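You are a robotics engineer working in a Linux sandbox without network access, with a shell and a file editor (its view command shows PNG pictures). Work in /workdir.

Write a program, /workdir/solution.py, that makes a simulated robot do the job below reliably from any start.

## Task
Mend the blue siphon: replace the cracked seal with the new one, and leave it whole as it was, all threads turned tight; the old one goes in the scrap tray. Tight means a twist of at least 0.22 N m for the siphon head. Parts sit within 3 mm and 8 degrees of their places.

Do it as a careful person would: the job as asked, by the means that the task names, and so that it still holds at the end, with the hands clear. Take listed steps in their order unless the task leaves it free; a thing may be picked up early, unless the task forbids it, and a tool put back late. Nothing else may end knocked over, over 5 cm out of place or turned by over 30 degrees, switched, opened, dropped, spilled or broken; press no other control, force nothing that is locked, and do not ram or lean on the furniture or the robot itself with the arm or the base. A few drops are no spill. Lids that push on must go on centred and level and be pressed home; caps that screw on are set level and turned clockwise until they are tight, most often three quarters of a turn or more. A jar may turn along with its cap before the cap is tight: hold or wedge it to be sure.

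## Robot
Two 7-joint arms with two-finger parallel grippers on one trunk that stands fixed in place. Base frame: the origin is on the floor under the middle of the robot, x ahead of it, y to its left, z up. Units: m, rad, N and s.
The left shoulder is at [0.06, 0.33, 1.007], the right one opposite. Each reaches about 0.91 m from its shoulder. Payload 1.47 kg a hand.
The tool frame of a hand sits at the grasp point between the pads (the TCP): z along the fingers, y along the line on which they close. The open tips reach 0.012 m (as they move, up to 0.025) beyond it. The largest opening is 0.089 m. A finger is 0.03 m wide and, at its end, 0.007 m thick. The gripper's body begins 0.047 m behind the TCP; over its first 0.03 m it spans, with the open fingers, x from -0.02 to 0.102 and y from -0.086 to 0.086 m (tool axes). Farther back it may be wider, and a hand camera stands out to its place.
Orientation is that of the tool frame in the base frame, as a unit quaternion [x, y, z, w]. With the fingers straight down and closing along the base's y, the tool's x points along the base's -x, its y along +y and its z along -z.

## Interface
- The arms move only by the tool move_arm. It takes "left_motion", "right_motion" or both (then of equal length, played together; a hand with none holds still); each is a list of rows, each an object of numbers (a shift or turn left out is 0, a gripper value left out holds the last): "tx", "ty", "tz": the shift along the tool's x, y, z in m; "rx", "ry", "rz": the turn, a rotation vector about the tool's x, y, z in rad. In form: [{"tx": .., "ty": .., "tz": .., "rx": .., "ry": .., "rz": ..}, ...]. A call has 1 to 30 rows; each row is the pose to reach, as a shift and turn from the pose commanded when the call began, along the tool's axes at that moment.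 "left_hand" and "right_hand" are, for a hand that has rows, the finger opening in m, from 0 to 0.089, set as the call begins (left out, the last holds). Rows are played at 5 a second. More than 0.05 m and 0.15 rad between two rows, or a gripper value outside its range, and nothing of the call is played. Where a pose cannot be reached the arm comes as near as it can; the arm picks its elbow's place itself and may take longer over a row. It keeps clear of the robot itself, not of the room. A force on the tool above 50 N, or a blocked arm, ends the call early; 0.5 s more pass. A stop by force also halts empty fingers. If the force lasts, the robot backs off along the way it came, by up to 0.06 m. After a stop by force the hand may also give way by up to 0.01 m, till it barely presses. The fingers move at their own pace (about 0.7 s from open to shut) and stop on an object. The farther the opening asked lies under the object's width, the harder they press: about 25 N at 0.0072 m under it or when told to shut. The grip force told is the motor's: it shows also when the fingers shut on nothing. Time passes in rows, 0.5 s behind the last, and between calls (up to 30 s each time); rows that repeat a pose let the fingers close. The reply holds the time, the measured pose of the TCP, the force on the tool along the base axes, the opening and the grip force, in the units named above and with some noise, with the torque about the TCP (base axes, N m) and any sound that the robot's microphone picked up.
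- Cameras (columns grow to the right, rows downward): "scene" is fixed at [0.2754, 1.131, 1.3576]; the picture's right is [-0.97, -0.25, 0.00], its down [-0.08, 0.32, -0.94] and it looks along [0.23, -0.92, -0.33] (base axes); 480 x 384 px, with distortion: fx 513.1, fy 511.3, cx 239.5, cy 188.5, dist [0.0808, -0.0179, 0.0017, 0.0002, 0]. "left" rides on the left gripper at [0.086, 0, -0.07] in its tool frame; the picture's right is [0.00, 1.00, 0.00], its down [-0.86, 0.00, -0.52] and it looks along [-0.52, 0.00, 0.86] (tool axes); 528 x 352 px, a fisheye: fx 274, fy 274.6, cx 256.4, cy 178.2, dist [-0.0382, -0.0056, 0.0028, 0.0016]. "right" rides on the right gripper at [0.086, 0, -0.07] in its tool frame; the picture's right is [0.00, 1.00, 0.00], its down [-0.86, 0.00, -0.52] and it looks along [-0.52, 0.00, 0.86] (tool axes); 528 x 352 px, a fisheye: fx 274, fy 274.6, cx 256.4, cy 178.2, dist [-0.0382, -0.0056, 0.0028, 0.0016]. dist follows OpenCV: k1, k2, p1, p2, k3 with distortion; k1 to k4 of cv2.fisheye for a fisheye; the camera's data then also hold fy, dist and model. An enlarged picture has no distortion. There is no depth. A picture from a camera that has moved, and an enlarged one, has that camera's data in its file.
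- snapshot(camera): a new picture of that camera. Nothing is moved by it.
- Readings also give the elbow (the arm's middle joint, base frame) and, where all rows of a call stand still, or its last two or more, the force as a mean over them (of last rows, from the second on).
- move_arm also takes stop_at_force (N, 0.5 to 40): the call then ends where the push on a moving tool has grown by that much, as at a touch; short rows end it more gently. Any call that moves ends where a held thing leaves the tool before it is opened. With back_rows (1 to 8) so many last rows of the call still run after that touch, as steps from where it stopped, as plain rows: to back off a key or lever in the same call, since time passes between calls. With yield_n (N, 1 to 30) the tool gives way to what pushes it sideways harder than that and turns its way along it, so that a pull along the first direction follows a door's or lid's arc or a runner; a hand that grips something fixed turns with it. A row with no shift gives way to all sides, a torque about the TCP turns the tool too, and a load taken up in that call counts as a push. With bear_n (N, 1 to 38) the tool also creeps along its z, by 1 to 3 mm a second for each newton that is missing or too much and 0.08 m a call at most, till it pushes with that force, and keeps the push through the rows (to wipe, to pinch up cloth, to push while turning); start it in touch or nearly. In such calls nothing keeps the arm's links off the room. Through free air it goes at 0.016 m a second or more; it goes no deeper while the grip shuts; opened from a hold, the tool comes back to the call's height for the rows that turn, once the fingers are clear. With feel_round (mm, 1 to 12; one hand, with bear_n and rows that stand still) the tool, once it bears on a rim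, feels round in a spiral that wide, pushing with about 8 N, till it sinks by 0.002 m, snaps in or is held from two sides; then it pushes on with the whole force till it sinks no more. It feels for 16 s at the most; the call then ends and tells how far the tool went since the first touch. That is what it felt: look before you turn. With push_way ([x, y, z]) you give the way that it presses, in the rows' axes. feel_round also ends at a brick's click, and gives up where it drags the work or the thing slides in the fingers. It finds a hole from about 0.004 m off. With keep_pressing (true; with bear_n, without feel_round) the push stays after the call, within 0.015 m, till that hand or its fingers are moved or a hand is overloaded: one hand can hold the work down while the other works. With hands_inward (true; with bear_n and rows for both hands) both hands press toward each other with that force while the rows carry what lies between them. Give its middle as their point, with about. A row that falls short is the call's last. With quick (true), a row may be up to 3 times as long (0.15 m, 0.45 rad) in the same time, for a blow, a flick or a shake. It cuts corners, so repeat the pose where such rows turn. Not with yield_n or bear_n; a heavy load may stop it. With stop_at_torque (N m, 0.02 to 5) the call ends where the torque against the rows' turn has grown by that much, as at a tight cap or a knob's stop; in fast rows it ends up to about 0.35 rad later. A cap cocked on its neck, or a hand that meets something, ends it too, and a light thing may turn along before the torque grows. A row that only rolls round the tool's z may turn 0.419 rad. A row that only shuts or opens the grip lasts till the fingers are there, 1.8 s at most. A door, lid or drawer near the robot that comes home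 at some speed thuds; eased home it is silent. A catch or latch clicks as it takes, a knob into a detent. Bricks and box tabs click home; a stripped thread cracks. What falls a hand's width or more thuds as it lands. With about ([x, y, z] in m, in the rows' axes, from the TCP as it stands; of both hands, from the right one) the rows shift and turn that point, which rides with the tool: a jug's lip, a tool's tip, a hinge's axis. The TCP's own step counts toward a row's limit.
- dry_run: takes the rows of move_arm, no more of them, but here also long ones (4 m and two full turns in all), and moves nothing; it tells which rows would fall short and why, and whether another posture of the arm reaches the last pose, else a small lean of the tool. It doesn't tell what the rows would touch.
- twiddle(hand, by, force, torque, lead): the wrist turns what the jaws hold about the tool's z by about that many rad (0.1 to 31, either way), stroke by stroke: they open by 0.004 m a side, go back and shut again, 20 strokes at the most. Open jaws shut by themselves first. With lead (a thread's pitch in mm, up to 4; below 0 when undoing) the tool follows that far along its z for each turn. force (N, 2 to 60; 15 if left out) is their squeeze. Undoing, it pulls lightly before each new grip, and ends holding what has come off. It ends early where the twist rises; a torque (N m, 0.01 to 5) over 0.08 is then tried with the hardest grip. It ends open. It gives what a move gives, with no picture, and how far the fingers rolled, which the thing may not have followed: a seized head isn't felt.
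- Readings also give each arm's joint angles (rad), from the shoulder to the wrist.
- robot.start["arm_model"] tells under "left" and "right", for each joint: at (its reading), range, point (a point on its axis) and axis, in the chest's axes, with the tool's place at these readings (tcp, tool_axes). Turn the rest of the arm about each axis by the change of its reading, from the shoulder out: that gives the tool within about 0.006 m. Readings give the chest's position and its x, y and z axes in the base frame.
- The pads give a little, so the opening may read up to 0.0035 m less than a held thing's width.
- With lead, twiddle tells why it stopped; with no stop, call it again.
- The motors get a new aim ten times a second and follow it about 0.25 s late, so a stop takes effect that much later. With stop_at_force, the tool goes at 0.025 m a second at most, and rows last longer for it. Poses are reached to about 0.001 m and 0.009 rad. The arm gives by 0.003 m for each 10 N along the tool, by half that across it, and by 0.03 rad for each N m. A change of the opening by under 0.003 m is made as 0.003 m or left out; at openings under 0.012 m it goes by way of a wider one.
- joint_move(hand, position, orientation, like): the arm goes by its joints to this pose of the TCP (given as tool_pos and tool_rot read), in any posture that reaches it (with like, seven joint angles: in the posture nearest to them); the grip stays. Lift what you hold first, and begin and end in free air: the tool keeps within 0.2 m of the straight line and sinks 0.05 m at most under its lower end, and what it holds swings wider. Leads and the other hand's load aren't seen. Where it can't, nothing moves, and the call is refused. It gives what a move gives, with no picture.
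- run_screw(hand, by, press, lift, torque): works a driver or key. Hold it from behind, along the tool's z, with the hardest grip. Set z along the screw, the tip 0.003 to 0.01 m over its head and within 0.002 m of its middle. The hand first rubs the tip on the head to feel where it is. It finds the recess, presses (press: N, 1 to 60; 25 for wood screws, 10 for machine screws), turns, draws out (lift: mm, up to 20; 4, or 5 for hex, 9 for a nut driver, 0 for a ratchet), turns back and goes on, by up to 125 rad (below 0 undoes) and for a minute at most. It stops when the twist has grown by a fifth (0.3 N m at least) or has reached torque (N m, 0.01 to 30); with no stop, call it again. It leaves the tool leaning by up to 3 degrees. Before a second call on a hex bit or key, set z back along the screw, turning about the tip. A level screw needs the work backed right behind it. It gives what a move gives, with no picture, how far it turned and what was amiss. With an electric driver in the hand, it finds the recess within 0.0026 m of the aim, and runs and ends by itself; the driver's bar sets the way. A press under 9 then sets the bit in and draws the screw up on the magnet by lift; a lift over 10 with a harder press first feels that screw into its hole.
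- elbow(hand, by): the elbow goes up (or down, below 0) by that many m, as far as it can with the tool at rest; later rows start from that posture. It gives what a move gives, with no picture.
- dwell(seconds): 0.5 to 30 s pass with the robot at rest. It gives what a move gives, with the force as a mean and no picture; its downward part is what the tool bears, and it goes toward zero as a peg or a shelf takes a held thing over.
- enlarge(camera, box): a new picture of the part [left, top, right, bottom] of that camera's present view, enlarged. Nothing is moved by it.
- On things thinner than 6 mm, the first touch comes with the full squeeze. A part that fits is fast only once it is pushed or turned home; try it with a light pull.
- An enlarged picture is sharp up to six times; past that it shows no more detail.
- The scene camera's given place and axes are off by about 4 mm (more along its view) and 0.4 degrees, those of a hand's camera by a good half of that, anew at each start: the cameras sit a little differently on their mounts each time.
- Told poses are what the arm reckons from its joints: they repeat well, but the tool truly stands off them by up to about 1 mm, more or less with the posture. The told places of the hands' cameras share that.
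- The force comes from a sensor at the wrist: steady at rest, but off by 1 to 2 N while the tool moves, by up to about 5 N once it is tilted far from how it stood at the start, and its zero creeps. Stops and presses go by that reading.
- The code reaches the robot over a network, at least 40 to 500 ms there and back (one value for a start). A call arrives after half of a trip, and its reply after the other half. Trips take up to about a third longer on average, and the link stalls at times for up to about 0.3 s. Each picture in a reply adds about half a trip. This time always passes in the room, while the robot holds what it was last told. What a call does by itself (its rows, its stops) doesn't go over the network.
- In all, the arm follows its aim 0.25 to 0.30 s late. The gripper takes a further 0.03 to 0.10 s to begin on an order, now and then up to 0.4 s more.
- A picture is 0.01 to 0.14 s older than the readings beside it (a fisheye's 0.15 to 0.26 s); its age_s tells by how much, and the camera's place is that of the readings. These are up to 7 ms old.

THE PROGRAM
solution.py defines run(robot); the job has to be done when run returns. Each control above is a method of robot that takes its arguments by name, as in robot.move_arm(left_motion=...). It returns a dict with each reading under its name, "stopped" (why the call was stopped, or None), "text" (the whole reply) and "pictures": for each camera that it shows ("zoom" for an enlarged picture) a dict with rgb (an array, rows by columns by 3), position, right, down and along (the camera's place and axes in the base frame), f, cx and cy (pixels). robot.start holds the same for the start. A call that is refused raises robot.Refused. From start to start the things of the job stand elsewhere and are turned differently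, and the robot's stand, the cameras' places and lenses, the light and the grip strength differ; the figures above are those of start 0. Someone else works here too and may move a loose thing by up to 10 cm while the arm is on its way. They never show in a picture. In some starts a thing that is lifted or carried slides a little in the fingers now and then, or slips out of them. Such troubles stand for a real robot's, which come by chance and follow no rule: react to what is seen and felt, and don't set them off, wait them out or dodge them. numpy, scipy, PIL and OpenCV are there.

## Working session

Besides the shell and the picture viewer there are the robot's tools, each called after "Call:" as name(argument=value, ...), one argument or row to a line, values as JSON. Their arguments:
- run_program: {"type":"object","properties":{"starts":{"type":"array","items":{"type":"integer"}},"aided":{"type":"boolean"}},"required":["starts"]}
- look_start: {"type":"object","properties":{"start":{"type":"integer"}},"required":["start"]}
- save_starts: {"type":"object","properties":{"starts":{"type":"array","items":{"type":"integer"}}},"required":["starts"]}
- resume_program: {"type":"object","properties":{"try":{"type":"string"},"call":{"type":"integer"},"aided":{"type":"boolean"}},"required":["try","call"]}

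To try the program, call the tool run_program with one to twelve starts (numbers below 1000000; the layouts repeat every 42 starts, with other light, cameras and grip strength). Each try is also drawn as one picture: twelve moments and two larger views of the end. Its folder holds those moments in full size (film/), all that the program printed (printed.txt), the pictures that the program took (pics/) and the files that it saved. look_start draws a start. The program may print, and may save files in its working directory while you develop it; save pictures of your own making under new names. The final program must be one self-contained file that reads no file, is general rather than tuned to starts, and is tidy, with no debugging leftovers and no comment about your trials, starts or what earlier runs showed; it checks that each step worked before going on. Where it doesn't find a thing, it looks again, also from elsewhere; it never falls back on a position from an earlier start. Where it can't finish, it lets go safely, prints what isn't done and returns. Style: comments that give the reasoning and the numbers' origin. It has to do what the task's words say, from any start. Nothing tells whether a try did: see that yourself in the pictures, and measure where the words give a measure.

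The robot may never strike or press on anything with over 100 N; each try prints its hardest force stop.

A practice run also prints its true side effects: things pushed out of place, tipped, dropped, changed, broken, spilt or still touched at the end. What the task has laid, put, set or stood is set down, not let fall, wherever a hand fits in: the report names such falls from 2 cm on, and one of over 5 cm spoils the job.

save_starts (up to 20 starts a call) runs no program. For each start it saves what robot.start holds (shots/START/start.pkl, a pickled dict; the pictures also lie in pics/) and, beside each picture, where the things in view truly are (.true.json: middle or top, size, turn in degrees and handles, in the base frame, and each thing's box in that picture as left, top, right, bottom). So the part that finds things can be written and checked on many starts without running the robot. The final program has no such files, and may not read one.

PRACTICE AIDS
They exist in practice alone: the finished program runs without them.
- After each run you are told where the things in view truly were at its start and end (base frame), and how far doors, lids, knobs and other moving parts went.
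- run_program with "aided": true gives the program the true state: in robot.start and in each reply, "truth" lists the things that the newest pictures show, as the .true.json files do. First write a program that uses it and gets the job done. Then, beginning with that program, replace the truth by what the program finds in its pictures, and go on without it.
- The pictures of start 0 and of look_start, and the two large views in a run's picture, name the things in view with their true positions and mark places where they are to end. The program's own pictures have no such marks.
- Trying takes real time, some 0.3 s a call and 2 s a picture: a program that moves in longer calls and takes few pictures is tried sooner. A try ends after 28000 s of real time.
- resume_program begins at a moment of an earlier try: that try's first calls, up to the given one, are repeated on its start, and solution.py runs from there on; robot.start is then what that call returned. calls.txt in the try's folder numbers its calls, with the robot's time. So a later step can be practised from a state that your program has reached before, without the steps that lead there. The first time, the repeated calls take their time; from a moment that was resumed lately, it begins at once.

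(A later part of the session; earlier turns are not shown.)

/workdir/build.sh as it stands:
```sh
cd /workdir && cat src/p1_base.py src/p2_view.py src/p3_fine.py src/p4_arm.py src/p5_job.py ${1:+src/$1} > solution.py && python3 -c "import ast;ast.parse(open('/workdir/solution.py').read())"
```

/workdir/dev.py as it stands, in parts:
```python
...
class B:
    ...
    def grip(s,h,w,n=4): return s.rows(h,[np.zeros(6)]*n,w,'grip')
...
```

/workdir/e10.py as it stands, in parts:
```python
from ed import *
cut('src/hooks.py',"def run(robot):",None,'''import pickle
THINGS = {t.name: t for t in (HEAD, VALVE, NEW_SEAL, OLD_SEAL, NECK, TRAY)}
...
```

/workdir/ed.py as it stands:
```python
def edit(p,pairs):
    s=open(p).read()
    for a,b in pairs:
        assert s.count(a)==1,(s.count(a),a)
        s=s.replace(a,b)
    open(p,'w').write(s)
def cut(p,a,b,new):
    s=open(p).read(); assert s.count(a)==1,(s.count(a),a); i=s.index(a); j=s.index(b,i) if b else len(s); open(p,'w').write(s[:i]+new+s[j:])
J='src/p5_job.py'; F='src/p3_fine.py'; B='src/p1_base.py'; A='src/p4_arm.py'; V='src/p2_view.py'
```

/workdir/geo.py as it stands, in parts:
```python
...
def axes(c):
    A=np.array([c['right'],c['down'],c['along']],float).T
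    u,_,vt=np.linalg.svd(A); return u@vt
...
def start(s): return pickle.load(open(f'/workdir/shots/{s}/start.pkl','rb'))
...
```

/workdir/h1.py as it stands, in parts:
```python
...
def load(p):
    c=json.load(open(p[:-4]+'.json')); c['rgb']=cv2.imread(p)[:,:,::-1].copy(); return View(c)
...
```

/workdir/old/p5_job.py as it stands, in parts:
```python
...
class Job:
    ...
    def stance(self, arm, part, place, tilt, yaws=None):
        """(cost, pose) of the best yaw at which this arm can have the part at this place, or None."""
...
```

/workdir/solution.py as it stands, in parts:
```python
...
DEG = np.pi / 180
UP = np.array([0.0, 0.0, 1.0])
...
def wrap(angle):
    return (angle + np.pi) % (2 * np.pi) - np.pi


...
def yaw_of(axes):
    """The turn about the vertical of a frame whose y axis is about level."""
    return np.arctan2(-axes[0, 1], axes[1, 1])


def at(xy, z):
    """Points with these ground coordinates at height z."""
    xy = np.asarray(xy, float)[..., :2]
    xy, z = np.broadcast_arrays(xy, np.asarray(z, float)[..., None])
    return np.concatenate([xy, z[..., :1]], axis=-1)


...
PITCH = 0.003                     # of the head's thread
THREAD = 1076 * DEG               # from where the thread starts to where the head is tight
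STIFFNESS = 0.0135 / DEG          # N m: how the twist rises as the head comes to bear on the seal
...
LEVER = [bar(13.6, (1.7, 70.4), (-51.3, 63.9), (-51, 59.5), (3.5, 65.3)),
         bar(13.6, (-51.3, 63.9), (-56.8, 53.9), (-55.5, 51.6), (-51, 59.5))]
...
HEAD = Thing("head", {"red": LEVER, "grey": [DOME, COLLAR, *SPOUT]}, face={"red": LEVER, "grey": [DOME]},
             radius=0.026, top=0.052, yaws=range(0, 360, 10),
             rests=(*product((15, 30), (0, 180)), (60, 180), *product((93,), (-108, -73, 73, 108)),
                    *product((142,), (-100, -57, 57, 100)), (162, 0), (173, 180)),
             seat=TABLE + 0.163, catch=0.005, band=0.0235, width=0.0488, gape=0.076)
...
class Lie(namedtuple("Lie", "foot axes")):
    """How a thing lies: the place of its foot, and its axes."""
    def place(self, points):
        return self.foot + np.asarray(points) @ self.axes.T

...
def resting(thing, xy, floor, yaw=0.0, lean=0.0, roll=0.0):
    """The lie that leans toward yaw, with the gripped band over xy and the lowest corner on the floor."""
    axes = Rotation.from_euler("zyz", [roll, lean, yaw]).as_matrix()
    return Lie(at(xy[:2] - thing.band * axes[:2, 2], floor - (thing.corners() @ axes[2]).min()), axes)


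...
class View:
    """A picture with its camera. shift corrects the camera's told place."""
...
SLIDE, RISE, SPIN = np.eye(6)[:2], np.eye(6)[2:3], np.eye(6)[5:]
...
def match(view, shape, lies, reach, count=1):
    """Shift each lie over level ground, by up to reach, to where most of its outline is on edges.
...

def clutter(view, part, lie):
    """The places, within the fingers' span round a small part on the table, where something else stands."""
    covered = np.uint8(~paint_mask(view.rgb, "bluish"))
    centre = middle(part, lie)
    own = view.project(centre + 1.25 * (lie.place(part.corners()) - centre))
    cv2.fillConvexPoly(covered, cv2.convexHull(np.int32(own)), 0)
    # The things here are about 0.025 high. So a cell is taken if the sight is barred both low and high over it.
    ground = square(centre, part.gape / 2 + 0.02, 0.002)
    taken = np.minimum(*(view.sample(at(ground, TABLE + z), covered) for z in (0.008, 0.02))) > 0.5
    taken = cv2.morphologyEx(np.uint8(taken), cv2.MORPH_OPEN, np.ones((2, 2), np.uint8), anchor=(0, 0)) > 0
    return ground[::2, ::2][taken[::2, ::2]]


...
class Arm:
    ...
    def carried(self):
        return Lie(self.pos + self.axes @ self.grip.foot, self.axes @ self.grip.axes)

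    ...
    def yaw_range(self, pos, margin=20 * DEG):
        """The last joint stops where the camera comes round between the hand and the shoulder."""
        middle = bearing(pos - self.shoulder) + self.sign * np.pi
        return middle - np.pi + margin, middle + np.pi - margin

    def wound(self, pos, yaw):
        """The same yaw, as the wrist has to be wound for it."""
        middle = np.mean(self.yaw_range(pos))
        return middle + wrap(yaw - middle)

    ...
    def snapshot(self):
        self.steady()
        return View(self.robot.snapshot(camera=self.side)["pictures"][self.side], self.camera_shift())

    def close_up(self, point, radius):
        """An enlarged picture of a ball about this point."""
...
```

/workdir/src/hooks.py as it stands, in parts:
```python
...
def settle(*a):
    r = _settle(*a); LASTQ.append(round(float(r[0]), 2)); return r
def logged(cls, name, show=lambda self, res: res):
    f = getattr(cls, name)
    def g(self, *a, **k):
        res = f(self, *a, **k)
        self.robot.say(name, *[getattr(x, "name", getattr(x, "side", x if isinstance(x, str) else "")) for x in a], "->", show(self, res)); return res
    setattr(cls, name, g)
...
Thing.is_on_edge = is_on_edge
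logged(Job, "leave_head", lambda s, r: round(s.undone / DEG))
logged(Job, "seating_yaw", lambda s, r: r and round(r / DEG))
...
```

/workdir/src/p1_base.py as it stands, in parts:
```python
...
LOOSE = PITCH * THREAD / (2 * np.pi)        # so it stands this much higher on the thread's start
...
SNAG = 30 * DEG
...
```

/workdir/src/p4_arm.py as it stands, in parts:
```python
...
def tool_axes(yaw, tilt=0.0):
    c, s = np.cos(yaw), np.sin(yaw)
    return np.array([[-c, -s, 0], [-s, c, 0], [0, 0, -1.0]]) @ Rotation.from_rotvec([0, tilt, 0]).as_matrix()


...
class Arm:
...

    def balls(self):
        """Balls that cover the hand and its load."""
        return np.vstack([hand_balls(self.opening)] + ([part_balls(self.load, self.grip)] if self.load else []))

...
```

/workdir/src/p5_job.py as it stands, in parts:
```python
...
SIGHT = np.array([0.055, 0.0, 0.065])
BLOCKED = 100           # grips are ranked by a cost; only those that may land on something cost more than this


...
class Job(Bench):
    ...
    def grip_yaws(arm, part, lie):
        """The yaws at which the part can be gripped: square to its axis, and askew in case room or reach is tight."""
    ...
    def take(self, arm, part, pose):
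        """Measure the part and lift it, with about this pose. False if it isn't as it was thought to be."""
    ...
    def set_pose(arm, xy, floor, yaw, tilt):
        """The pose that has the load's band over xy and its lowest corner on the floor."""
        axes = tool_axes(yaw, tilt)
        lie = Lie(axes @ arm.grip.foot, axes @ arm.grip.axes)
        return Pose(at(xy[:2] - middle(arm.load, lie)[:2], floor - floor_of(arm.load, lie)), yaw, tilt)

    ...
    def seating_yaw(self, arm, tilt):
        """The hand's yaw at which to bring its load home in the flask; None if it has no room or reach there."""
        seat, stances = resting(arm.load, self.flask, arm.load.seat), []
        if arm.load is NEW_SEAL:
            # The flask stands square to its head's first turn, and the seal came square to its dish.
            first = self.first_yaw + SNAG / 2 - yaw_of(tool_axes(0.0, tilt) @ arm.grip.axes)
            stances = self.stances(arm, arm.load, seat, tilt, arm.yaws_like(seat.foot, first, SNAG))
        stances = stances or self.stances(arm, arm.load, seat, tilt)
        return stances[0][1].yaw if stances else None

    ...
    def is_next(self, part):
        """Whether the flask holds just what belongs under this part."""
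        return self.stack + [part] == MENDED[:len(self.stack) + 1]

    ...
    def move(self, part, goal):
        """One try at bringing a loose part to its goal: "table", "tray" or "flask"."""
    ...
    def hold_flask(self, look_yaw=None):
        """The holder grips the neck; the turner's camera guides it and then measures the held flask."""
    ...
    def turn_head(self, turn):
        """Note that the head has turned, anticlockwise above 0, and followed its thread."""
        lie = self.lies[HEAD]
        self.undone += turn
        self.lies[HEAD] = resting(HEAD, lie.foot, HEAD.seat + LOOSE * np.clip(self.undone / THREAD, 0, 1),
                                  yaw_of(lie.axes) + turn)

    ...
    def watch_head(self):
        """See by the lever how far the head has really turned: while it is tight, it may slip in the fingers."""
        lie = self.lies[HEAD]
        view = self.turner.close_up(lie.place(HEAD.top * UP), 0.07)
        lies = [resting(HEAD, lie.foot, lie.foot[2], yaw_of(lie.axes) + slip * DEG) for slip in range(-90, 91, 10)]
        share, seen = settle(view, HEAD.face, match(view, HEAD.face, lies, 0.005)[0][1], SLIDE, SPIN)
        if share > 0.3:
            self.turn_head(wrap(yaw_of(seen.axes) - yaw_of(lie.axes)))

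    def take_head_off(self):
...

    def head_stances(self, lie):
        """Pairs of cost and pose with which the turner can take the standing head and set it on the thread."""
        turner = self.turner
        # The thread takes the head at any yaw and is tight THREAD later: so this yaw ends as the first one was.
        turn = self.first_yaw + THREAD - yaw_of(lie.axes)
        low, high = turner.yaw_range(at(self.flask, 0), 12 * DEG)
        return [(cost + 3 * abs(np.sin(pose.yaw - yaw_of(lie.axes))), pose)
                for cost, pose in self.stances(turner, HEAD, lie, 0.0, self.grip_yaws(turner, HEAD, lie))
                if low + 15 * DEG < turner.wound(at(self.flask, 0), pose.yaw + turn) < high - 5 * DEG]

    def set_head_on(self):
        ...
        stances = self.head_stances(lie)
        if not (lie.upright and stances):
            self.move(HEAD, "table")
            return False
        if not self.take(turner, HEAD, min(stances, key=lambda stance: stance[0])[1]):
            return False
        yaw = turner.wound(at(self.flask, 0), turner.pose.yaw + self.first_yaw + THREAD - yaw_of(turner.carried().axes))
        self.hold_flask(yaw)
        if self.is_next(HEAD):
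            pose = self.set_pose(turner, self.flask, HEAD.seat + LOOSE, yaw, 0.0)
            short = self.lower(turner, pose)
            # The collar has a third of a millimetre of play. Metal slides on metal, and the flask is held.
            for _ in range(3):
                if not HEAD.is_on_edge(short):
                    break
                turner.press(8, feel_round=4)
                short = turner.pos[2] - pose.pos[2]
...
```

```bash
cd /workdir && python3 - <<'EOF'
from ed import *
edit(B,[('THREAD = 1076 * DEG','THREAD = 1075 * DEG')])
edit(F,[('''def clutter(view, part, lie):''','''def head_turn(view, shape, lie, *freedoms):
    """How far the upright head is turned from this lie, up to a quarter turn; and the share of edges for that."""
    lies = [resting(HEAD, lie.foot, lie.foot[2], yaw_of(lie.axes) + turn * DEG) for turn in range(-90, 91, 10)]
    share, seen = settle(view, shape, match(view, shape, lies, 0.005)[0][1], SLIDE, SPIN, *freedoms)
    return wrap(yaw_of(seen.axes) - yaw_of(lie.axes)), share


def clutter(view, part, lie):''')])
edit(J,[
('''        view = self.turner.close_up(lie.place(HEAD.top * UP), 0.07)
        lies = [resting(HEAD, lie.foot, lie.foot[2], yaw_of(lie.axes) + slip * DEG) for slip in range(-90, 91, 10)]
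        share, seen = settle(view, HEAD.face, match(view, HEAD.face, lies, 0.005)[0][1], SLIDE, SPIN)
        if share > 0.3:
            self.turn_head(wrap(yaw_of(seen.axes) - yaw_of(lie.axes)))
''','''        slip, share = head_turn(self.turner.close_up(lie.place(HEAD.top * UP), 0.07), HEAD.face, lie)
        if share > 0.3:
            self.turn_head(slip)
'''),
('''BLOCKED = 100           # grips are ranked by a cost; only those that may land on something cost more than this
''','''BLOCKED = 100           # grips are ranked by a cost; this is added where a finger may land on something
'''),
])
cut(J,'''    def head_stances(self, lie):''','''        if self.is_next(HEAD):''','''    def starting_yaw(self, yaw, lie):
        """The turner's yaw for the thread's start, with the head gripped at this yaw as it lay; and the nearest
        to that at which the wrist has room for the thread's first 12 degrees."""
        # The thread takes the head at any yaw and is tight THREAD later: so it ends turned as it was found.
        wanted = self.turner.wound(at(self.flask, 0), yaw + self.first_yaw + THREAD - yaw_of(lie.axes))
        low, high = self.turner.yaw_range(at(self.flask, 0), 12 * DEG)
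        return wanted, np.clip(wanted, low + 15 * DEG, high - 5 * DEG)

    def head_stances(self, lie):
        """Pairs of cost and pose with which the turner can take the standing head and set it on the thread."""
        stances = []
        for cost, pose in self.stances(self.turner, HEAD, lie, 0.0, self.grip_yaws(self.turner, HEAD, lie)):
            wanted, possible = self.starting_yaw(pose.yaw, lie)
            if wanted == possible:      # best is a square grip that has the lever in view of the hand's camera
                skew = pose.yaw - yaw_of(lie.axes)
                stances.append((cost + 3 * abs(np.sin(skew)) + 1.5 * (np.cos(skew) < 0), pose))
        return stances

    def watch_load(self):
        """See by the lever how the head sits in the fingers by now: where it slides in them, it turns too."""
        turner = self.turner
        slip, share = head_turn(turner.snapshot(), {"red": LEVER}, turner.carried(), RISE)
        if share > 0.6:         # a lever that points away from the camera is mostly hidden, and gives less
            turner.grip = Lie(turner.grip.foot, turner.grip.axes @ Rotation.from_rotvec(slip * UP).as_matrix())

    def set_head_on(self):
        """Fetch the head and set it on the thread's start. True with it there, still gripped, and the flask held."""
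        turner, lie = self.turner, self.lies[HEAD]
        stances = self.head_stances(lie)
        if not (lie.upright and stances):
            self.move(HEAD, "table")
            return False
        if not self.take(turner, HEAD, min(stances, key=lambda stance: stance[0])[1]):
            return False
        self.hold_flask(self.starting_yaw(turner.pose.yaw, turner.carried())[1])
        self.watch_load()
        yaw = self.starting_yaw(turner.pose.yaw, turner.carried())[1]
''')
edit('src/hooks.py',[('logged(Job, "leave_head"','logged(Job, "watch_load", lambda s, r: round(wrap(yaw_of(s.turner.carried().axes) - s.turner.pose.yaw) / DEG, 1))\nlogged(Job, "leave_head"')])
EOF
sh build.sh hooks.py; sed -n '/def starting_yaw/,/def screw_head_down/p' src/p5_job.py
cat > h31.py <<'EOF'
import pickle,glob,numpy as np,cv2,time
from solution import *
for f in sorted(glob.glob('runs/07[6-9]_start*/hand_*.pkl')):
    d=pickle.load(open(f,'rb')); v=View(d['pic'],d['shift']); lie=Lie(*d['lie']); t=d['truth']['siphon head']
    out=[]; lever = (v.position - lie.foot) @ lie.axes[:, 0] < 0
    for e,dz in ((0,0),(-15,.004),(7,.002),(25,.011),(-44,.019)):
        l=Lie(lie.foot+dz*UP,Rotation.from_rotvec(e*DEG*UP).as_matrix()@lie.axes)
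        turn,sh=head_turn(v,{"red":LEVER},l,RISE); out.append('%5.1f q%.2f |'%(turn/DEG+e,sh))
    print(f.split('start')[1][:4],'L' if lever else 'S','true %5.1f'%(wrap(t['yaw']*DEG-yaw_of(lie.axes))/DEG),*out)
EOF
python3 h31.py; python3 t34.py 'runs/075_start1??'
```

```text
    def starting_yaw(self, yaw, lie):
        """The turner's yaw for the thread's start, with the head gripped at this yaw as it lay; and the nearest
        to that at which the wrist has room for the thread's first 12 degrees."""
        # The thread takes the head at any yaw and is tight THREAD later: so it ends turned as it was found.
        wanted = self.turner.wound(at(self.flask, 0), yaw + self.first_yaw + THREAD - yaw_of(lie.axes))
        low, high = self.turner.yaw_range(at(self.flask, 0), 12 * DEG)
        return wanted, np.clip(wanted, low + 15 * DEG, high - 5 * DEG)

    def head_stances(self, lie):
        """Pairs of cost and pose with which the turner can take the standing head and set it on the thread."""
        stances = []
        for cost, pose in self.stances(self.turner, HEAD, lie, 0.0, self.grip_yaws(self.turner, HEAD, lie)):
            wanted, possible = self.starting_yaw(pose.yaw, lie)
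            if wanted == possible:      # best is a square grip that has the lever in view of the hand's camera
                skew = pose.yaw - yaw_of(lie.axes)
                stances.append((cost + 3 * abs(np.sin(skew)) + 1.5 * (np.cos(skew) < 0), pose))
        return stances

    def watch_load(self):
        """See by the lever how the head sits in the fingers by now: where it slides in them, it turns too."""
        turner = self.turner
        slip, share = head_turn(turner.snapshot(), {"red": LEVER}, turner.carried(), RISE)
        if share > 0.6:         # a lever that points away from the camera is mostly hidden, and gives less
            turner.grip = Lie(turner.grip.foot, turner.grip.axes @ Rotation.from_rotvec(slip * UP).as_matrix())

    def set_head_on(self):
        """Fetch the head and set it on the thread's start. True with it there, still gripped, and the flask held."""
        turner, lie = self.turner, self.lies[HEAD]
        stances = self.head_stances(lie)
        if not (lie.upright and stances):
            self.move(HEAD, "table")
            return False
        if not self.take(turner, HEAD, min(stances, key=lambda stance: stance[0])[1]):
            return False
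        self.hold_flask(self.starting_yaw(turner.pose.yaw, turner.carried())[1])
        self.watch_load()
        yaw = self.starting_yaw(turner.pose.yaw, turner.carried())[1]
        if self.is_next(HEAD):
            pose = self.set_pose(turner, self.flask, HEAD.seat + LOOSE, yaw, 0.0)
            short = self.lower(turner, pose)
            # The collar has a third of a millimetre of play. Metal slides on metal, and the flask is held.
            for _ in range(3):
                if not HEAD.is_on_edge(short):
                    break
                turner.press(8, feel_round=4)
                short = turner.pos[2] - pose.pos[2]
            if HEAD.is_home(short):
                lie = turner.carried()
                self.shift_flask(lie.foot[:2] - self.flask)
                self.lies[HEAD] = resting(HEAD, self.flask, HEAD.seat + LOOSE, yaw_of(lie.axes))
                self.stack.append(HEAD)
                self.undone, turner.load = THREAD, None
                turner.fingers(HEAD.width - CLAMP)
                return True
            turner.go(raised(turner.pose, HOVER + 0.02), step=0.005)
        self.let_flask_go()
        self.set_aside(turner)
        self.find(turner, HEAD)
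        return False

    def screw_head_down(self):
1043 L true   4.5   5.0 q0.77 |   4.9 q0.79 |   5.0 q0.78 |   4.9 q0.77 | -11.6 q0.17 |
1044 S true  -0.7  -0.8 q0.52 |  -0.8 q0.39 |  -0.8 q0.52 |  91.2 q0.05 | -156.8 q0.00 |
1045 L true   0.7  -0.9 q0.77 |  -0.9 q0.78 |  -0.9 q0.78 |  -0.8 q0.84 |  -3.1 q0.22 |
1046 L true   0.5   1.2 q0.83 |   1.1 q0.85 |   1.1 q0.83 |   1.1 q0.88 |   1.4 q0.39 |
1047 L true  -0.4   0.1 q0.78 |   0.1 q0.83 |   0.1 q0.82 |   0.0 q0.92 |  -0.4 q0.83 |
1048 L true   0.3  -0.5 q0.86 |  -0.5 q0.89 |  -0.5 q0.89 |  -0.4 q0.75 |  -4.0 q0.00 |
1049 L true  -2.5  -2.4 q0.79 |  -2.5 q0.76 |  -2.5 q0.78 |  -2.5 q0.85 |  -4.0 q0.00 |
1050 L true   0.3   0.2 q0.91 |   0.2 q0.92 |   0.2 q0.92 |   0.2 q0.94 |   0.2 q0.74 |
1051 S true   0.5   0.1 q0.46 | -86.8 q0.18 |   0.0 q0.45 |   2.1 q0.03 | -94.0 q0.00 |
1052 L true  -0.2  -0.6 q0.70 |  -0.4 q0.74 |  -0.5 q0.72 |  -0.5 q0.89 |  -4.0 q0.00 |
1053 S true  -0.3  -0.1 q0.55 | -87.8 q0.15 |  -0.1 q0.53 |  92.6 q0.00 | -132.0 q0.00 |
1054 S true  -0.1   0.5 q0.51 |   0.5 q0.51 |   0.4 q0.52 |   0.7 q0.00 | -130.7 q0.00 |
valve {1: 12, 2: 10} tmax 0.6
seal {1: 4, 2: 7} tmax 0.7
head {2: 5, 1: 6} tmax 0.2
moved {0: 33} tmax 0.0
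```

```bash
cd /workdir && python3 - <<'EOF'
from ed import *
cut(J,'''    def starting_yaw(self, yaw, lie):''','''    def watch_load(self):''','''    def starting_yaw(self, skew):
        """The turner's yaw on the thread's start, if it holds the head so far askew; and whether it is right."""
        # The thread takes the head at any yaw and is tight THREAD later: so it ends turned as it was found.
        yaw = self.turner.wound(at(self.flask, 0), self.first_yaw + THREAD + skew)
        low, high = self.turner.yaw_range(at(self.flask, 0), 12 * DEG)
        low, high = low + 15 * DEG, high - 5 * DEG      # the wrist needs room for the first 12 degrees
        return np.clip(yaw, low, high), low < yaw < high

    def head_stances(self, lie):
        """Pairs of cost and pose with which the turner can take the standing head and set it on the thread."""
        stances = []
        for cost, pose in self.stances(self.turner, HEAD, lie, 0.0, self.grip_yaws(self.turner, HEAD, lie)):
            skew = pose.yaw - yaw_of(lie.axes)
            if self.starting_yaw(skew)[1]:      # best is a square grip that has the lever in the camera's view
                stances.append((cost + 3 * abs(np.sin(skew)) + 1.5 * (np.cos(skew) < 0), pose))
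        return stances

''')
edit(J,[('''        self.hold_flask(self.starting_yaw(turner.pose.yaw, turner.carried())[1])
        self.watch_load()
        yaw = self.starting_yaw(turner.pose.yaw, turner.carried())[1]
        if self.is_next(HEAD):
            pose = self.set_pose(turner, self.flask, HEAD.seat + LOOSE, yaw, 0.0)
''','''        self.hold_flask(self.starting_yaw(turner.skew())[0])
        self.watch_load()
        if self.is_next(HEAD):
            pose = self.set_pose(turner, self.flask, HEAD.seat + LOOSE, self.starting_yaw(turner.skew())[0], 0.0)
'''),
('''            first = self.first_yaw + SNAG / 2 - yaw_of(tool_axes(0.0, tilt) @ arm.grip.axes)
''','''            first = self.first_yaw + SNAG / 2 + arm.skew(tilt)
''')])
edit(A,[('''    def balls(self):
''','''    def skew(self, tilt=0.0):
        """By how much the hand's yaw exceeds its load's, at this tilt."""
        return -yaw_of(tool_axes(0.0, tilt) @ self.grip.axes)

    def balls(self):
''')])
edit('src/hooks.py',[('round(wrap(yaw_of(s.turner.carried().axes) - s.turner.pose.yaw) / DEG, 1)','round(s.turner.skew() / DEG, 1)')])
EOF
sh build.sh hooks.py; python3 t34.py 'runs/075_start1??'
```

```text
valve {1: 12, 2: 10} tmax 0.6
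seal {1: 4, 2: 7} tmax 0.6
head {2: 5, 1: 6} tmax 0.1
moved {0: 33} tmax 0.0
```

Call:
run_program(
  starts=[188,189,190,191,192,193,194,195,196,197,198,199],
  aided=false,
)

```text
start 188: the program ran to its end; ended at 599 s after 322 calls; force stops 0; side effects: none; picture: runs/077_start188/film.png
truly, at the start (base frame, m): siphon flask middle [0.452, -0.028, 0.829], turned -121.0 degrees; new seal middle [0.485, -0.167, 0.753], turned -88.0 degrees; siphon head middle [0.452, -0.029, 0.938], turned -121.0 degrees; scrap top [0.64, 0.055, 0.744], turned -90.0 degrees
truly, at the end (base frame, m): siphon flask middle [0.451, -0.029, 0.829], turned -118.0 degrees; new seal middle [0.451, -0.03, 0.92], turned -74.0 degrees; brass valve middle [0.45, -0.03, 0.936], turned 172.0 degrees; siphon head middle [0.451, -0.029, 0.938], turned -119.0 degrees; cracked seal middle [0.641, 0.055, 0.753], turned -122.0 degrees; scrap top [0.64, 0.055, 0.744], turned -90.0 degrees; grate bar middle [0.434, -0.38, 0.757], turned 0.0 degrees; grate bar middle [0.47, -0.38, 0.757], turned 0.0 degrees; firebrick middle [0.428, -0.533, 0.751], turned 0.0 degrees; grate bar middle [0.506, -0.38, 0.757], turned 0.0 degrees
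The siphon is mended.

start 189: the program ran to its end; ended at 873 s after 456 calls; force stops 0; side effects: none; picture: runs/077_start189/film.png
truly, at the start (base frame, m): siphon flask middle [0.569, 0.092, 0.829], turned -77.0 degrees; new seal middle [0.699, -0.14, 0.753], turned -121.0 degrees; siphon head middle [0.569, 0.091, 0.938], turned -77.0 degrees; scrap top [0.74, 0.105, 0.744], turned -90.0 degrees
truly, at the end (base frame, m): siphon flask middle [0.57, 0.091, 0.829], turned -78.0 degrees; new seal middle [0.57, 0.091, 0.92], turned 27.0 degrees; brass valve middle [0.57, 0.091, 0.936], turned 42.0 degrees; siphon head middle [0.57, 0.091, 0.938], turned -77.0 degrees; cracked seal middle [0.739, 0.104, 0.753], turned -43.0 degrees; scrap top [0.74, 0.105, 0.744], turned -90.0 degrees
The siphon is mended.

start 190: the program ran to its end; ended at 2844 s after 925 calls; force stops 0; side effects: none; picture: runs/077_start190/film.png
truly, at the start (base frame, m): siphon flask middle [0.516, -0.02, 0.829], turned -46.0 degrees; new seal middle [0.674, -0.021, 0.753], turned -111.0 degrees; siphon head middle [0.516, -0.02, 0.938], turned -46.0 degrees; scrap top [0.69, 0.105, 0.744], turned -90.0 degrees
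truly, at the end (base frame, m): siphon flask middle [0.517, -0.02, 0.829], turned -46.0 degrees; new seal middle [0.517, -0.02, 0.92], turned -115.0 degrees; brass valve middle [0.518, -0.021, 0.938], turned 159.0 degrees; siphon head middle [0.517, -0.021, 0.938], turned -46.0 degrees; cracked seal middle [0.691, 0.107, 0.753], turned -58.0 degrees; scrap top [0.69, 0.106, 0.744], turned -90.0 degrees; grate bar middle [0.484, -0.33, 0.757], turned 0.0 degrees; firebrick middle [0.478, -0.483, 0.751], turned 0.0 degrees; grate bar middle [0.519, -0.332, 0.757], turned 2.0 degrees
The siphon is mended.

start 191: the program ran to its end; ended at 650 s after 363 calls; force stops 0; side effects: none; picture: runs/077_start191/film.png
truly, at the start (base frame, m): siphon flask middle [0.451, 0.092, 0.829], turned -112.0 degrees; new seal middle [0.445, -0.056, 0.753], turned -106.0 degrees; siphon head middle [0.451, 0.092, 0.938], turned -112.0 degrees; scrap top [0.623, 0.126, 0.744], turned -108.0 degrees; grate bar middle [0.434, -0.23, 0.757], turned 0.0 degrees; grate bar middle [0.47, -0.23, 0.757], turned 0.0 degrees; spares dish middle [0.445, -0.056, 0.746], turned -106.0 degrees; grate bar middle [0.506, -0.23, 0.757], turned 0.0 degrees; grate bar middle [0.542, -0.23, 0.757], turned 0.0 degrees
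truly, at the end (base frame, m): siphon flask middle [0.45, 0.094, 0.829], turned -112.0 degrees; new seal middle [0.449, 0.094, 0.92], turned -97.0 degrees; brass valve middle [0.449, 0.094, 0.936], turned 124.0 degrees; siphon head middle [0.45, 0.093, 0.938], turned -111.0 degrees; cracked seal middle [0.622, 0.125, 0.753], turned -110.0 degrees; scrap top [0.623, 0.126, 0.744], turned -108.0 degrees; firebrick middle [0.428, -0.383, 0.751], turned 0.0 degrees; firebrick middle [0.428, -0.469, 0.751], turned 0.0 degrees; grate bar middle [0.434, -0.23, 0.757], turned 0.0 degrees
The siphon is mended.

start 192: the program ran to its end; ended at 618 s after 347 calls; force stops 0; side effects: none; picture: runs/077_start192/film.png
truly, at the start (base frame, m): siphon flask middle [0.533, 0.145, 0.829], turned -88.0 degrees; new seal middle [0.52, -0.024, 0.753], turned -57.0 degrees; siphon head middle [0.533, 0.144, 0.938], turned -88.0 degrees; scrap top [0.69, 0.155, 0.744], turned -90.0 degrees; spares dish middle [0.52, -0.024, 0.746], turned -57.0 degrees; grate bar middle [0.484, -0.28, 0.757], turned 0.0 degrees; grate bar middle [0.52, -0.28, 0.757], turned 0.0 degrees; grate bar middle [0.556, -0.28, 0.757], turned 0.0 degrees
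truly, at the end (base frame, m): siphon flask middle [0.533, 0.144, 0.829], turned -89.0 degrees; new seal middle [0.534, 0.144, 0.92], turned -42.0 degrees; brass valve middle [0.534, 0.144, 0.936], turned -84.0 degrees; siphon head middle [0.533, 0.143, 0.938], turned -88.0 degrees; cracked seal middle [0.691, 0.154, 0.753], turned -92.0 degrees; scrap top [0.69, 0.155, 0.744], turned -90.0 degrees; firebrick middle [0.478, -0.433, 0.751], turned 0.0 degrees; grate bar middle [0.484, -0.28, 0.757], turned 0.0 degrees; firebrick middle [0.478, -0.519, 0.751], turned 0.0 degrees
The siphon is mended.

start 193: the program ran to its end; ended at 723 s after 388 calls; force stops 0; side effects: none; picture: runs/077_start193/film.png
truly, at the start (base frame, m): siphon flask middle [0.597, 0.013, 0.829], turned -92.0 degrees; new seal middle [0.572, -0.101, 0.753], turned -98.0 degrees; siphon head middle [0.597, 0.013, 0.938], turned -92.0 degrees; scrap top [0.74, 0.155, 0.744], turned -90.0 degrees; grate bar middle [0.534, -0.28, 0.757], turned 0.0 degrees
truly, at the end (base frame, m): siphon flask middle [0.594, 0.012, 0.829], turned -91.0 degrees; new seal middle [0.593, 0.012, 0.92], turned -107.0 degrees; brass valve middle [0.594, 0.012, 0.936], turned -102.0 degrees; siphon head middle [0.594, 0.012, 0.938], turned -90.0 degrees; cracked seal middle [0.74, 0.155, 0.753], turned -104.0 degrees; scrap top [0.74, 0.155, 0.744], turned -90.0 degrees
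The siphon is mended.

start 194: the program ran to its end; ended at 558 s after 316 calls; force stops 0; side effects: none; picture: runs/077_start194/film.png
truly, at the start (base frame, m): siphon flask middle [0.684, -0.105, 0.829], turned -85.0 degrees; new seal middle [0.515, -0.211, 0.753], turned -91.0 degrees; siphon head middle [0.684, -0.105, 0.938], turned -85.0 degrees; scrap top [0.508, -0.056, 0.744], turned 153.0 degrees; spares dish middle [0.515, -0.211, 0.746], turned -91.0 degrees; scrap tray middle [0.508, -0.056, 0.754], turned 153.0 degrees; grate bar middle [0.484, -0.38, 0.757], turned 0.0 degrees; grate bar middle [0.52, -0.38, 0.757], turned 0.0 degrees
truly, at the end (base frame, m): siphon flask middle [0.684, -0.104, 0.829], turned -84.0 degrees; new seal middle [0.684, -0.103, 0.92], turned -130.0 degrees; brass valve middle [0.684, -0.104, 0.936], turned -65.0 degrees; siphon head middle [0.684, -0.104, 0.938], turned -84.0 degrees; cracked seal middle [0.508, -0.055, 0.753], turned -83.0 degrees; scrap top [0.508, -0.056, 0.744], turned 153.0 degrees; grate bar middle [0.484, -0.38, 0.757], turned 0.0 degrees; grate bar middle [0.52, -0.38, 0.757], turned 0.0 degrees
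The siphon is mended.

start 195: the program ran to its end; ended at 638 s after 318 calls; force stops 0; side effects: none; picture: runs/077_start195/film.png
truly, at the start (base frame, m): siphon flask middle [0.607, -0.134, 0.829], turned -82.0 degrees; new seal middle [0.451, -0.266, 0.753], turned -105.0 degrees; siphon head middle [0.607, -0.134, 0.938], turned -82.0 degrees; scrap top [0.451, -0.103, 0.744], turned 93.0 degrees; scrap tray middle [0.451, -0.103, 0.754], turned 93.0 degrees
truly, at the end (base frame, m): siphon flask middle [0.606, -0.134, 0.829], turned -83.0 degrees; new seal middle [0.605, -0.135, 0.92], turned -100.0 degrees; brass valve middle [0.605, -0.135, 0.936], turned -164.0 degrees; siphon head middle [0.606, -0.135, 0.938], turned -84.0 degrees; cracked seal middle [0.45, -0.102, 0.753], turned -83.0 degrees; scrap top [0.451, -0.103, 0.744], turned 93.0 degrees; grate bar middle [0.434, -0.43, 0.757], turned 0.0 degrees; grate bar middle [0.47, -0.43, 0.757], turned 0.0 degrees; grate bar middle [0.506, -0.43, 0.757], turned 0.0 degrees
The siphon is mended.

start 196: the program ran to its end; ended at 633 s after 354 calls; force stops 0; side effects: none; picture: runs/077_start196/film.png
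truly, at the start (base frame, m): siphon flask middle [0.576, 0.06, 0.829], turned -121.0 degrees; new seal middle [0.541, -0.117, 0.753], turned -123.0 degrees; siphon head middle [0.576, 0.059, 0.938], turned -121.0 degrees; scrap top [0.74, 0.055, 0.744], turned -90.0 degrees
truly, at the end (base frame, m): siphon flask middle [0.578, 0.059, 0.829], turned -121.0 degrees; new seal middle [0.577, 0.059, 0.92], turned -135.0 degrees; brass valve middle [0.577, 0.059, 0.936], turned 79.0 degrees; siphon head middle [0.577, 0.058, 0.938], turned -119.0 degrees; cracked seal middle [0.741, 0.054, 0.753], turned -67.0 degrees; scrap top [0.74, 0.055, 0.744], turned -90.0 degrees
The siphon is mended.

start 197: the program ran to its end; ended at 672 s after 329 calls; force stops 0; side effects: none; picture: runs/077_start197/film.png
truly, at the start (base frame, m): siphon flask middle [0.608, 0.083, 0.829], turned -112.0 degrees; new seal middle [0.672, -0.034, 0.753], turned -88.0 degrees; siphon head middle [0.608, 0.083, 0.938], turned -112.0 degrees; scrap top [0.74, 0.105, 0.744], turned -90.0 degrees
truly, at the end (base frame, m): siphon flask middle [0.611, 0.081, 0.829], turned -114.0 degrees; new seal middle [0.612, 0.082, 0.92], turned -99.0 degrees; brass valve middle [0.612, 0.082, 0.935], turned -111.0 degrees; siphon head middle [0.611, 0.081, 0.938], turned -117.0 degrees; cracked seal middle [0.741, 0.105, 0.753], turned -56.0 degrees; scrap top [0.74, 0.105, 0.744], turned -90.0 degrees
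The siphon is mended.

start 198: the program ran to its end; ended at 633 s after 335 calls; force stops 0; side effects: none; picture: runs/077_start198/film.png
truly, at the start (base frame, m): siphon flask middle [0.515, -0.014, 0.829], turned -120.0 degrees; new seal middle [0.668, -0.062, 0.753], turned -78.0 degrees; siphon head middle [0.515, -0.015, 0.938], turned -120.0 degrees; scrap top [0.69, 0.105, 0.744], turned -90.0 degrees; grate bar middle [0.484, -0.33, 0.757], turned 0.0 degrees; grate bar middle [0.52, -0.33, 0.757], turned 0.0 degrees; grate bar middle [0.556, -0.33, 0.757], turned 0.0 degrees
truly, at the end (base frame, m): siphon flask middle [0.515, -0.014, 0.829], turned -118.0 degrees; new seal middle [0.514, -0.014, 0.92], turned -76.0 degrees; brass valve middle [0.514, -0.014, 0.936], turned -157.0 degrees; siphon head middle [0.514, -0.015, 0.938], turned -120.0 degrees; cracked seal middle [0.69, 0.105, 0.753], turned -121.0 degrees; scrap top [0.69, 0.105, 0.744], turned -90.0 degrees; grate bar middle [0.484, -0.33, 0.757], turned 0.0 degrees; firebrick middle [0.478, -0.483, 0.751], turned 0.0 degrees; grate bar middle [0.52, -0.33, 0.757], turned 0.0 degrees
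The siphon is mended.

start 199: the program ran to its end; ended at 666 s after 346 calls; force stops 0; side effects: none; picture: runs/077_start199/film.png
truly, at the start (base frame, m): siphon flask middle [0.547, 0.075, 0.829], turned -55.0 degrees; new seal middle [0.597, -0.15, 0.753], turned -85.0 degrees; siphon head middle [0.547, 0.075, 0.938], turned -55.0 degrees; scrap top [0.74, 0.105, 0.744], turned -90.0 degrees
truly, at the end (base frame, m): siphon flask middle [0.547, 0.075, 0.829], turned -57.0 degrees; new seal middle [0.547, 0.075, 0.92], turned -69.0 degrees; brass valve middle [0.548, 0.075, 0.936], turned -167.0 degrees; siphon head middle [0.547, 0.074, 0.938], turned -59.0 degrees; cracked seal middle [0.74, 0.104, 0.753], turned -55.0 degrees; scrap top [0.74, 0.105, 0.744], turned -90.0 degrees
The siphon is mended.
```

```bash
cd /workdir && cut -c1-190 runs/077_start190/log.txt | sed -n '14,400p'
```

```text
115 look r head yaw -10 [ 592.9 -139.6  775.5] y -14.1 lean 0 q [0.8] dguess [1.  0.1 0.5]
115 best_plan valve table -> (0, 'valve', 'table', 'right', -6, 0)
119 look r valve yaw -6 [515.7 -19.7 938.4] y -0.0 lean 0 q [0.76] dguess [-0.3  0.1  2.9]
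127 take right valve  -> True
129   ! right stopped in row 8 (right hand): the held thing left the tool; the commanded pose is now the measured one [('heard', 'thud')]
134 look r valve yaw -7 [499.9  72.8 750.6] y -104.7 lean 87 q [0.28] dguess [ 0.2 -6.2  9.8]
139 look r valve yaw -157 [498.8  72.8 750.4] y -103.7 lean 92 q [0.31] dguess [-1.2 -6.1 10.8]
145 look r valve yaw 13 [500.1  73.  750.4] y -103.3 lean 92 q [0.46] dguess [1.2 0.2 0.1]
145 recover -> None
145 best_plan cracked seal tray -> (2, 'cracked seal', 'tray', 'left', 303, 0)
152 look l cracked seal yaw 303 [517.  -19.3 922.4] y -0.0 lean 0 q [0.92] dguess [0.7 0.5 2.4]
156 look l cracked seal yaw 123 [515.8 -20.4 922.2] y -0.0 lean 0 q [0.94] dguess [-1.5 -0.7  2.2]
160 look l cracked seal yaw 303 [517.2 -19.1 922.3] y -0.0 lean 0 q [0.92] dguess [-0.1  0.6  2.3]
160 calibrate left cracked seal   -> [array([-0.2, -1. ,  2.3]), array([ 1.5,  0.3, -0.9])]
163 look l cracked seal yaw 303 [516.4 -19.9 920.1] y -0.0 lean 0 q [0.92] dguess [-0.9 -0.2  0.1]
171 take left cracked seal  -> True
175 look l scrap tray yaw 293 [691.  104.9 754. ] y 0.1 lean 0 q [0.6] dguess [-5.  -3.1  0. ]
180 lower left  -> 0.20
185 look l scrap tray yaw 290 [691.1 104.8 754. ] y 0.0 lean 0 q [0.57] dguess [ 0.1 -0.2  0. ]
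188 look l cracked seal yaw 290 [691.7 105.6 753.6] y -12.3 lean 0 q [0.94] dguess [-0.1  0.4  0.6]
188 move cracked seal tray -> None
188 best_plan new seal flask -> (1, 'new seal', 'flask', 'left', 280, 0)
192 look l new seal yaw 240 [674.1 -20.9 753.3] y -21.9 lean 0 q [1.0] dguess [-1.9 -0.9  0.3]
200 take left new seal  -> True
200 seating_yaw left  -> 271
204 look l flask yaw 271 [516.6 -19.8 829. ] y -0.0 lean 0 q [1.0] dguess [0.2 0.1 0. ]
204 seating_yaw left  -> 271
209 lower left  -> -0.20
209   tap -0.20
214 look l new seal yaw 271 [517.1 -19.7 920.3] y -31.0 lean 0 q [0.88] dguess [0.4 0.4 0.3]
214 move new seal flask -> None
214 best_plan valve flask -> (36, 'valve', 'table', 'left', 257, 0)
219 look l valve yaw 187 [500.   73.  750.3] y -103.1 lean 91 q [0.42] dguess [-0.1 -0.  -0.5]
229 take left valve  -> True
234 lower left  -> -0.30
239 look l valve yaw 234 [465.4 121.2 751.1] y -125.7 lean 81 q [0.39] dguess [5.1 3.6 9.1]
242 look l valve yaw 144 [466.  122.8 750.3] y -125.5 lean 91 q [0.54] dguess [ 5.8  5.3 10.6]
242 move valve flask -> None
242 best_plan valve flask -> (12, 'valve', 'table', 'left', 55, -25)
246 look l valve yaw 55 [466.6 122.8 750.4] y -125.5 lean 92 q [0.5] dguess [0.6 0.  0.1]
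254 take left valve  -> True
259 lower left  -> 2.00
265 look l valve yaw 62 [505.7  93.6 752.7] y -118.2 lean 0 q [0.97] dguess [1.8 1.5 0.2]
265 move valve flask -> None
265 best_plan valve flask -> (1, 'valve', 'flask', 'left', 242, 0)
271 look l valve yaw 202 [505.3  93.4 752.5] y -118.2 lean 0 q [0.88] dguess [-0.4 -0.3  0. ]
281 take left valve  -> True
281 seating_yaw left  -> 243
285 look l new seal yaw 243 [517.  -20.7 918.2] y -31.0 lean 0 q [0.89] dguess [-0.1 -0.9 -1.8]
285 seating_yaw left  -> 242
289 lower left  -> 4.40
289   tap 4.40
291   tap 5.80
293   tap -0.40
298 look l valve yaw 242 [516.7 -20.  935.1] y -117.8 lean 0 q [1.0] dguess [ 0.3 -0.2 -0.4]
298 move valve flask -> None
304 look r head yaw -14 [ 593.1 -139.7  775.4] y -14.2 lean 0 q [0.82] dguess [ 0.1 -0.1  0.4]
312 take right head  -> True
313   ! right stopped in row 8 (right hand): the held thing left the tool; the commanded pose is now the measured one [('heard', 'thud')]
318 look r head NONE None
321 look r head NONE None
324 scan right head    -> [array([ 645.5, -242.7,  740. ])]
327 look r head NONE None
330 look r head NONE None
333 scan right head    -> [array([ 564.5, -254.1,  740. ]), array([ 632.9, -245.2,  740. ]), array([ 610.2, -216. ,  740. ])]
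337 look r head yaw -14 [ 564.5 -257.2  783.3] y -131.0 lean 53 q [0.28] dguess [-17.7 -24.6  22.2]
340 look r head yaw -104 [ 569.3 -267.2  797.8] y 92.9 lean 135 q [0.34] dguess [-19.1  -6.3  82.6]
343 look r head yaw -14 [ 538.5 -259.   830.6] y -17.1 lean 44 q [0.46] dguess [ 16.4  -3.3 -13.1]
346 look r head NONE None
349 look r head NONE None
352 look r head NONE None
355 look r head NONE None
358 look r head NONE None
361 scan right head    -> [array([511.7, -62.1, 740. ]), array([708.4, 129.7, 744. ])]
364 look r head NONE None
369 look r head NONE None
374 look r head NONE None
377 look r head NONE None
380 scan right head    -> [array([ 829.2, -147.2,  740. ]), array([ 831.1, -121.4,  744. ]), array([ 804.6, -154.1,  740. ])]
383 look r head NONE None
386 look r head NONE None
389 look r head NONE None
392 look r head NONE None
395 look r head NONE None
398 look r head yaw -204 [ 829.5 -163.   767.8] y 82.5 lean 165 q [0.24] dguess [ 16.  -10.9  61.6]
401 look r head NONE None
404 scan right head    -> []
407 scan right head    -> [array([ 543.7, -251.8,  740. ])]
410 look r head yaw -14 [ 572.4 -261.   775.4] y -118.4 lean 50 q [0.35] dguess [ 19.7 -34.3  12.7]
413 look r head yaw -104 [ 569.  -267.9  798. ] y 92.6 lean 135 q [0.26] dguess [ 1.5 -8.5 82.5]
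416 look r head yaw -14 [ 538.7 -259.3  830.8] y -16.6 lean 44 q [0.33] dguess [ 16.2  -3.4 -13. ]
419 look r head NONE None
423 scan right head    -> [array([666.3, 123. , 744. ])]
427 look r head NONE None
430 look r head NONE None
433 scan right head    -> []
436 scan right head    -> [array([ 742.5, -301.7,  740. ])]
439 look r head NONE None
442 look r head NONE None
445 untwist right [ 2.6  0.4 -2.7  1.9  0.2  1.6 -3. ] -> [ 0.6 -0.4 -0.5  1.9 -0.2  1.6 -2.7] [0.3 0.2 0.1]
448 scan right head    -> []
451 scan right head    -> []
455 scan right head    -> []
460 scan right head    -> []
464 scan right head    -> []
468 scan right head    -> [array([ 742.5, -389.8,  740. ])]
471 look r head NONE None
474 look r head NONE None
478 scan right head    -> []
483 look l head NONE None
486 look l head NONE None
489 scan left head    -> [array([ 617., -241.,  740.]), array([ 571.1, -221. ,  740. ]), array([ 594.1, -254.1,  740. ])]
492 look l head NONE None
495 look l head NONE None
498 look l head NONE None
501 look l head NONE None
504 look l head NONE None
509 look l head NONE None
513 scan left head    -> [array([ 617. , -239.1,  740. ])]
516 look l head NONE None
519 look l head NONE None
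523 scan left head    -> []
527 scan left head    -> [array([ 825.5, -163.6,  740. ]), array([ 810.8, -127.9,  740. ]), array([ 831.3, -107.4,  740. ])]
532 look l head yaw 165 [ 844.8 -158.2  782. ] y 83.9 lean 145 q [0.24] dguess [ 2.1 -4.6 70.8]
537 look l head yaw 125 [ 843.1 -162.8  775.2] y 82.8 lean 151 q [0.14] dguess [  4.3 -10.   65.7]
542 look l head yaw 175 [ 839.5 -158.7  788.2] y 83.4 lean 145 q [0.35] dguess [-9.4  7.7 11.4]
542 recover -> None
542 best_plan head table -> (68, 'head', 'table', 'right', -159, 25)
547 look r head NONE None
551 scan right head    -> [array([ 798.6, -119.6,  740. ]), array([ 797.6, -153.3,  740. ]), array([ 831.6, -178.1,  740. ])]
555 look r head NONE None
558 look r head NONE None
561 look r head NONE None
564 look r head NONE None
567 look r head NONE None
570 look r head NONE None
574 scan right head    -> [array([ 795.7, -150.4,  740. ]), array([ 802.6, -109.6,  740. ]), array([ 828.4, -162.3,  740. ])]
578 look r head yaw -159 [ 830.4 -164.3  773. ] y 83.3 lean 164 q [0.0] dguess [ 27.6 -20.3  66.6]
581 look r head NONE None
584 look r head NONE None
587 look r head NONE None
590 look r head NONE None
593 look r head NONE None
596 look r head NONE None
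600 scan right head    -> []
604 scan right head    -> [array([ 640.5, -271.6,  740. ]), array([ 549.4, -271.2,  744. ]), array([ 591.6, -261. ,  740. ])]
607 look r head NONE None
610 look r head NONE None
613 look r head yaw -159 [ 569.3 -267.5  797.6] y 92.7 lean 135 q [0.19] dguess [-4.1 10.1 78.2]
616 look r head yaw -69 [ 569.1 -267.3  798.8] y 93.7 lean 134 q [0.27] dguess [-4.6 10.6 79.1]
619 look r head yaw -159 [ 569.8 -268.   796.5] y 90.9 lean 136 q [0.33] dguess [0.5 0.1 2.7]
619 take right head  -> False
619 move head table -> None
619 set_head_on -> False
619 best_plan head table -> (34, 'head', 'table', 'right', -196, -25)
624 look r head yaw -196 [ 569.1 -267.9  796. ] y 89.2 lean 137 q [0.29] dguess [0.5 0.4 3.7]
632 take right head  -> True
637 lower right  -> -0.40
643 look r head NONE None
646 look r head NONE None
649 scan right head    -> [array([629.1, -70.5, 740. ]), array([636.6, -46.3, 740. ])]
652 look r head yaw -103 [623.1 -47.1 781.5] y 14.6 lean 60 q [0.29] dguess [23.1 31.5 23.8]
655 look r head yaw -13 [631.3 -60.2 780.1] y 75.2 lean 96 q [0.29] dguess [17.  41.9 43.7]
659 look r head yaw -103 [634.  -58.6 772.4] y 151.5 lean 128 q [0.74] dguess [-5.8 -2.7 14. ]
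659 move head table -> None
659 set_head_on -> False
659 best_plan head table -> (33, 'head', 'table', 'right', -285, -25)
665 look r head yaw -285 [634.4 -58.9 770.4] y 153.1 lean 128 q [0.13] dguess [ 0.5 -0.5 -0.9]
673 take right head  -> True
680 lower right  -> 1.30
686 look r head NONE None
689 look r head NONE None
692 scan right head    -> [array([627.6, -53.2, 740. ]), array([664.7, -49.4, 740. ])]
695 look r head yaw -102 [626.5 -37.3 768.8] y -86.7 lean 87 q [0.27] dguess [-7.5 50.3 26.8]
698 look r head yaw -12 [626.6 -37.7 770.1] y -32.5 lean 117 q [0.23] dguess [-7.2 46.2 45.9]
702 look r head yaw -102 [627.  -34.  764.4] y -69.0 lean 98 q [0.19] dguess [ -1.    6.8 -17. ]
706 look r head yaw -102 [625.2 -36.3 765.8] y -86.6 lean 88 q [0.25] dguess [  0.3  -4.9 -20.5]
706 move head table -> None
706 set_head_on -> False
706 best_plan head table -> (22, 'head', 'table', 'right', -82, 50)
709 look r head yaw -82 [617.8   3.4 791.1] y -79.3 lean 61 q [0.3] dguess [  3.1 -25.4   8.6]
712 look r head yaw -72 [625.5 -37.8 765.2] y -42.7 lean 112 q [0.37] dguess [-4.2 19.4  7.7]
715 look r head yaw -82 [626.2 -35.2 765.6] y -53.4 lean 106 q [0.17] dguess [ 3.   0.9 -8. ]
725 take right head  -> True
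730 lower right  -> -1.50
736 look r head NONE None
739 look r head NONE None
742 scan right head    -> [array([ 522.6, -189.7,  740. ]), array([ 508.8, -145.1,  740. ])]
745 look r head NONE None
748 look r head NONE None
751 look r head NONE None
754 look r head NONE None
757 scan right head    -> [array([ 532. , -196.6,  740. ]), array([ 543. , -161.6,  740. ])]
761 look r head NONE None
764 look r head NONE None
767 look r head NONE None
770 look r head NONE None
774 scan right head    -> []
777 scan right head    -> [array([ 834.6, -148.8,  740. ]), array([ 743.4, -266.3,  740. ])]
780 look r head NONE None
783 look r head NONE None
786 look r head NONE None
789 look r head NONE None
792 untwist right [ 2.3  0.5 -2.2  1.8  0.4  1.7  0.3] -> [ 0.5 -0.2  0.   1.8  0.   1.6  0.7] [ 0.3  0.2 -0.2]
795 scan right head    -> [array([ 457.9, -136.6,  740. ]), array([ 446. , -172.6,  740. ])]
798 look r head yaw -192 [ 469.4 -139.8  766.6] y 173.6 lean 92 q [0.38] dguess [-22.8   3.8  27.7]
801 look r head yaw -102 [ 469.4 -139.6  768.4] y -170.9 lean 96 q [0.31] dguess [-22.8   3.   32.3]
801 move head table -> None
801 set_head_on -> False
801 best_plan head table -> (19, 'head', 'table', 'right', -190, -20)
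804 look r head yaw -190 [ 469.3 -139.2  767. ] y 169.8 lean 90 q [0.32] dguess [-0.5  1.9 -2.5]
812 take right head  -> True
818 lower right  -> 1.40
824 look r head yaw -102 [ 609.5 -166.   775.4] y 164.5 lean 0 q [0.79] dguess [ -6.9 -14.2   0.4]
827 look r head yaw -102 [ 609.5 -166.3  775.6] y 164.5 lean 0 q [0.83] dguess [ 0.  -0.2  0.6]
827 move head table -> None
827 set_head_on -> False
830 look r head yaw -195 [ 609.5 -166.5  775. ] y 164.5 lean 0 q [0.81] dguess [ 0. -0.  0.]
838 take right head  -> True
842 look r valve yaw -51 [516.9 -20.  935.3] y -117.8 lean 0 q [0.93] dguess [ 0.1 -0.1 -0.2]
847 look r valve yaw -51 [516.9 -20.1 935.3] y -117.8 lean 0 q [0.96] dguess [ 0.1 -0.1 -0.2]
853 look r valve yaw -51 [518.1 -19.8 935.3] y -117.8 lean 0 q [0.99] dguess [ 1.2  0.2 -0.2]
855 watch_load -> 0.10
860 lower right  -> 5.90
860   tap 5.90
861   ! right stopped in row 3 (right hand): it sank and bears again, or is held from two sides; the commanded pose is now the measured one [('the right tool went since the first touch', [-0
861   tap 0.00
862 set_head_on -> True
868 leave_head -> 812
878 leave_head -> 632
888 leave_head -> 452
898 leave_head -> 272
908 leave_head -> 92
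920 leave_head -> -14
924 screw_head_down -> True
925 calls 925
```

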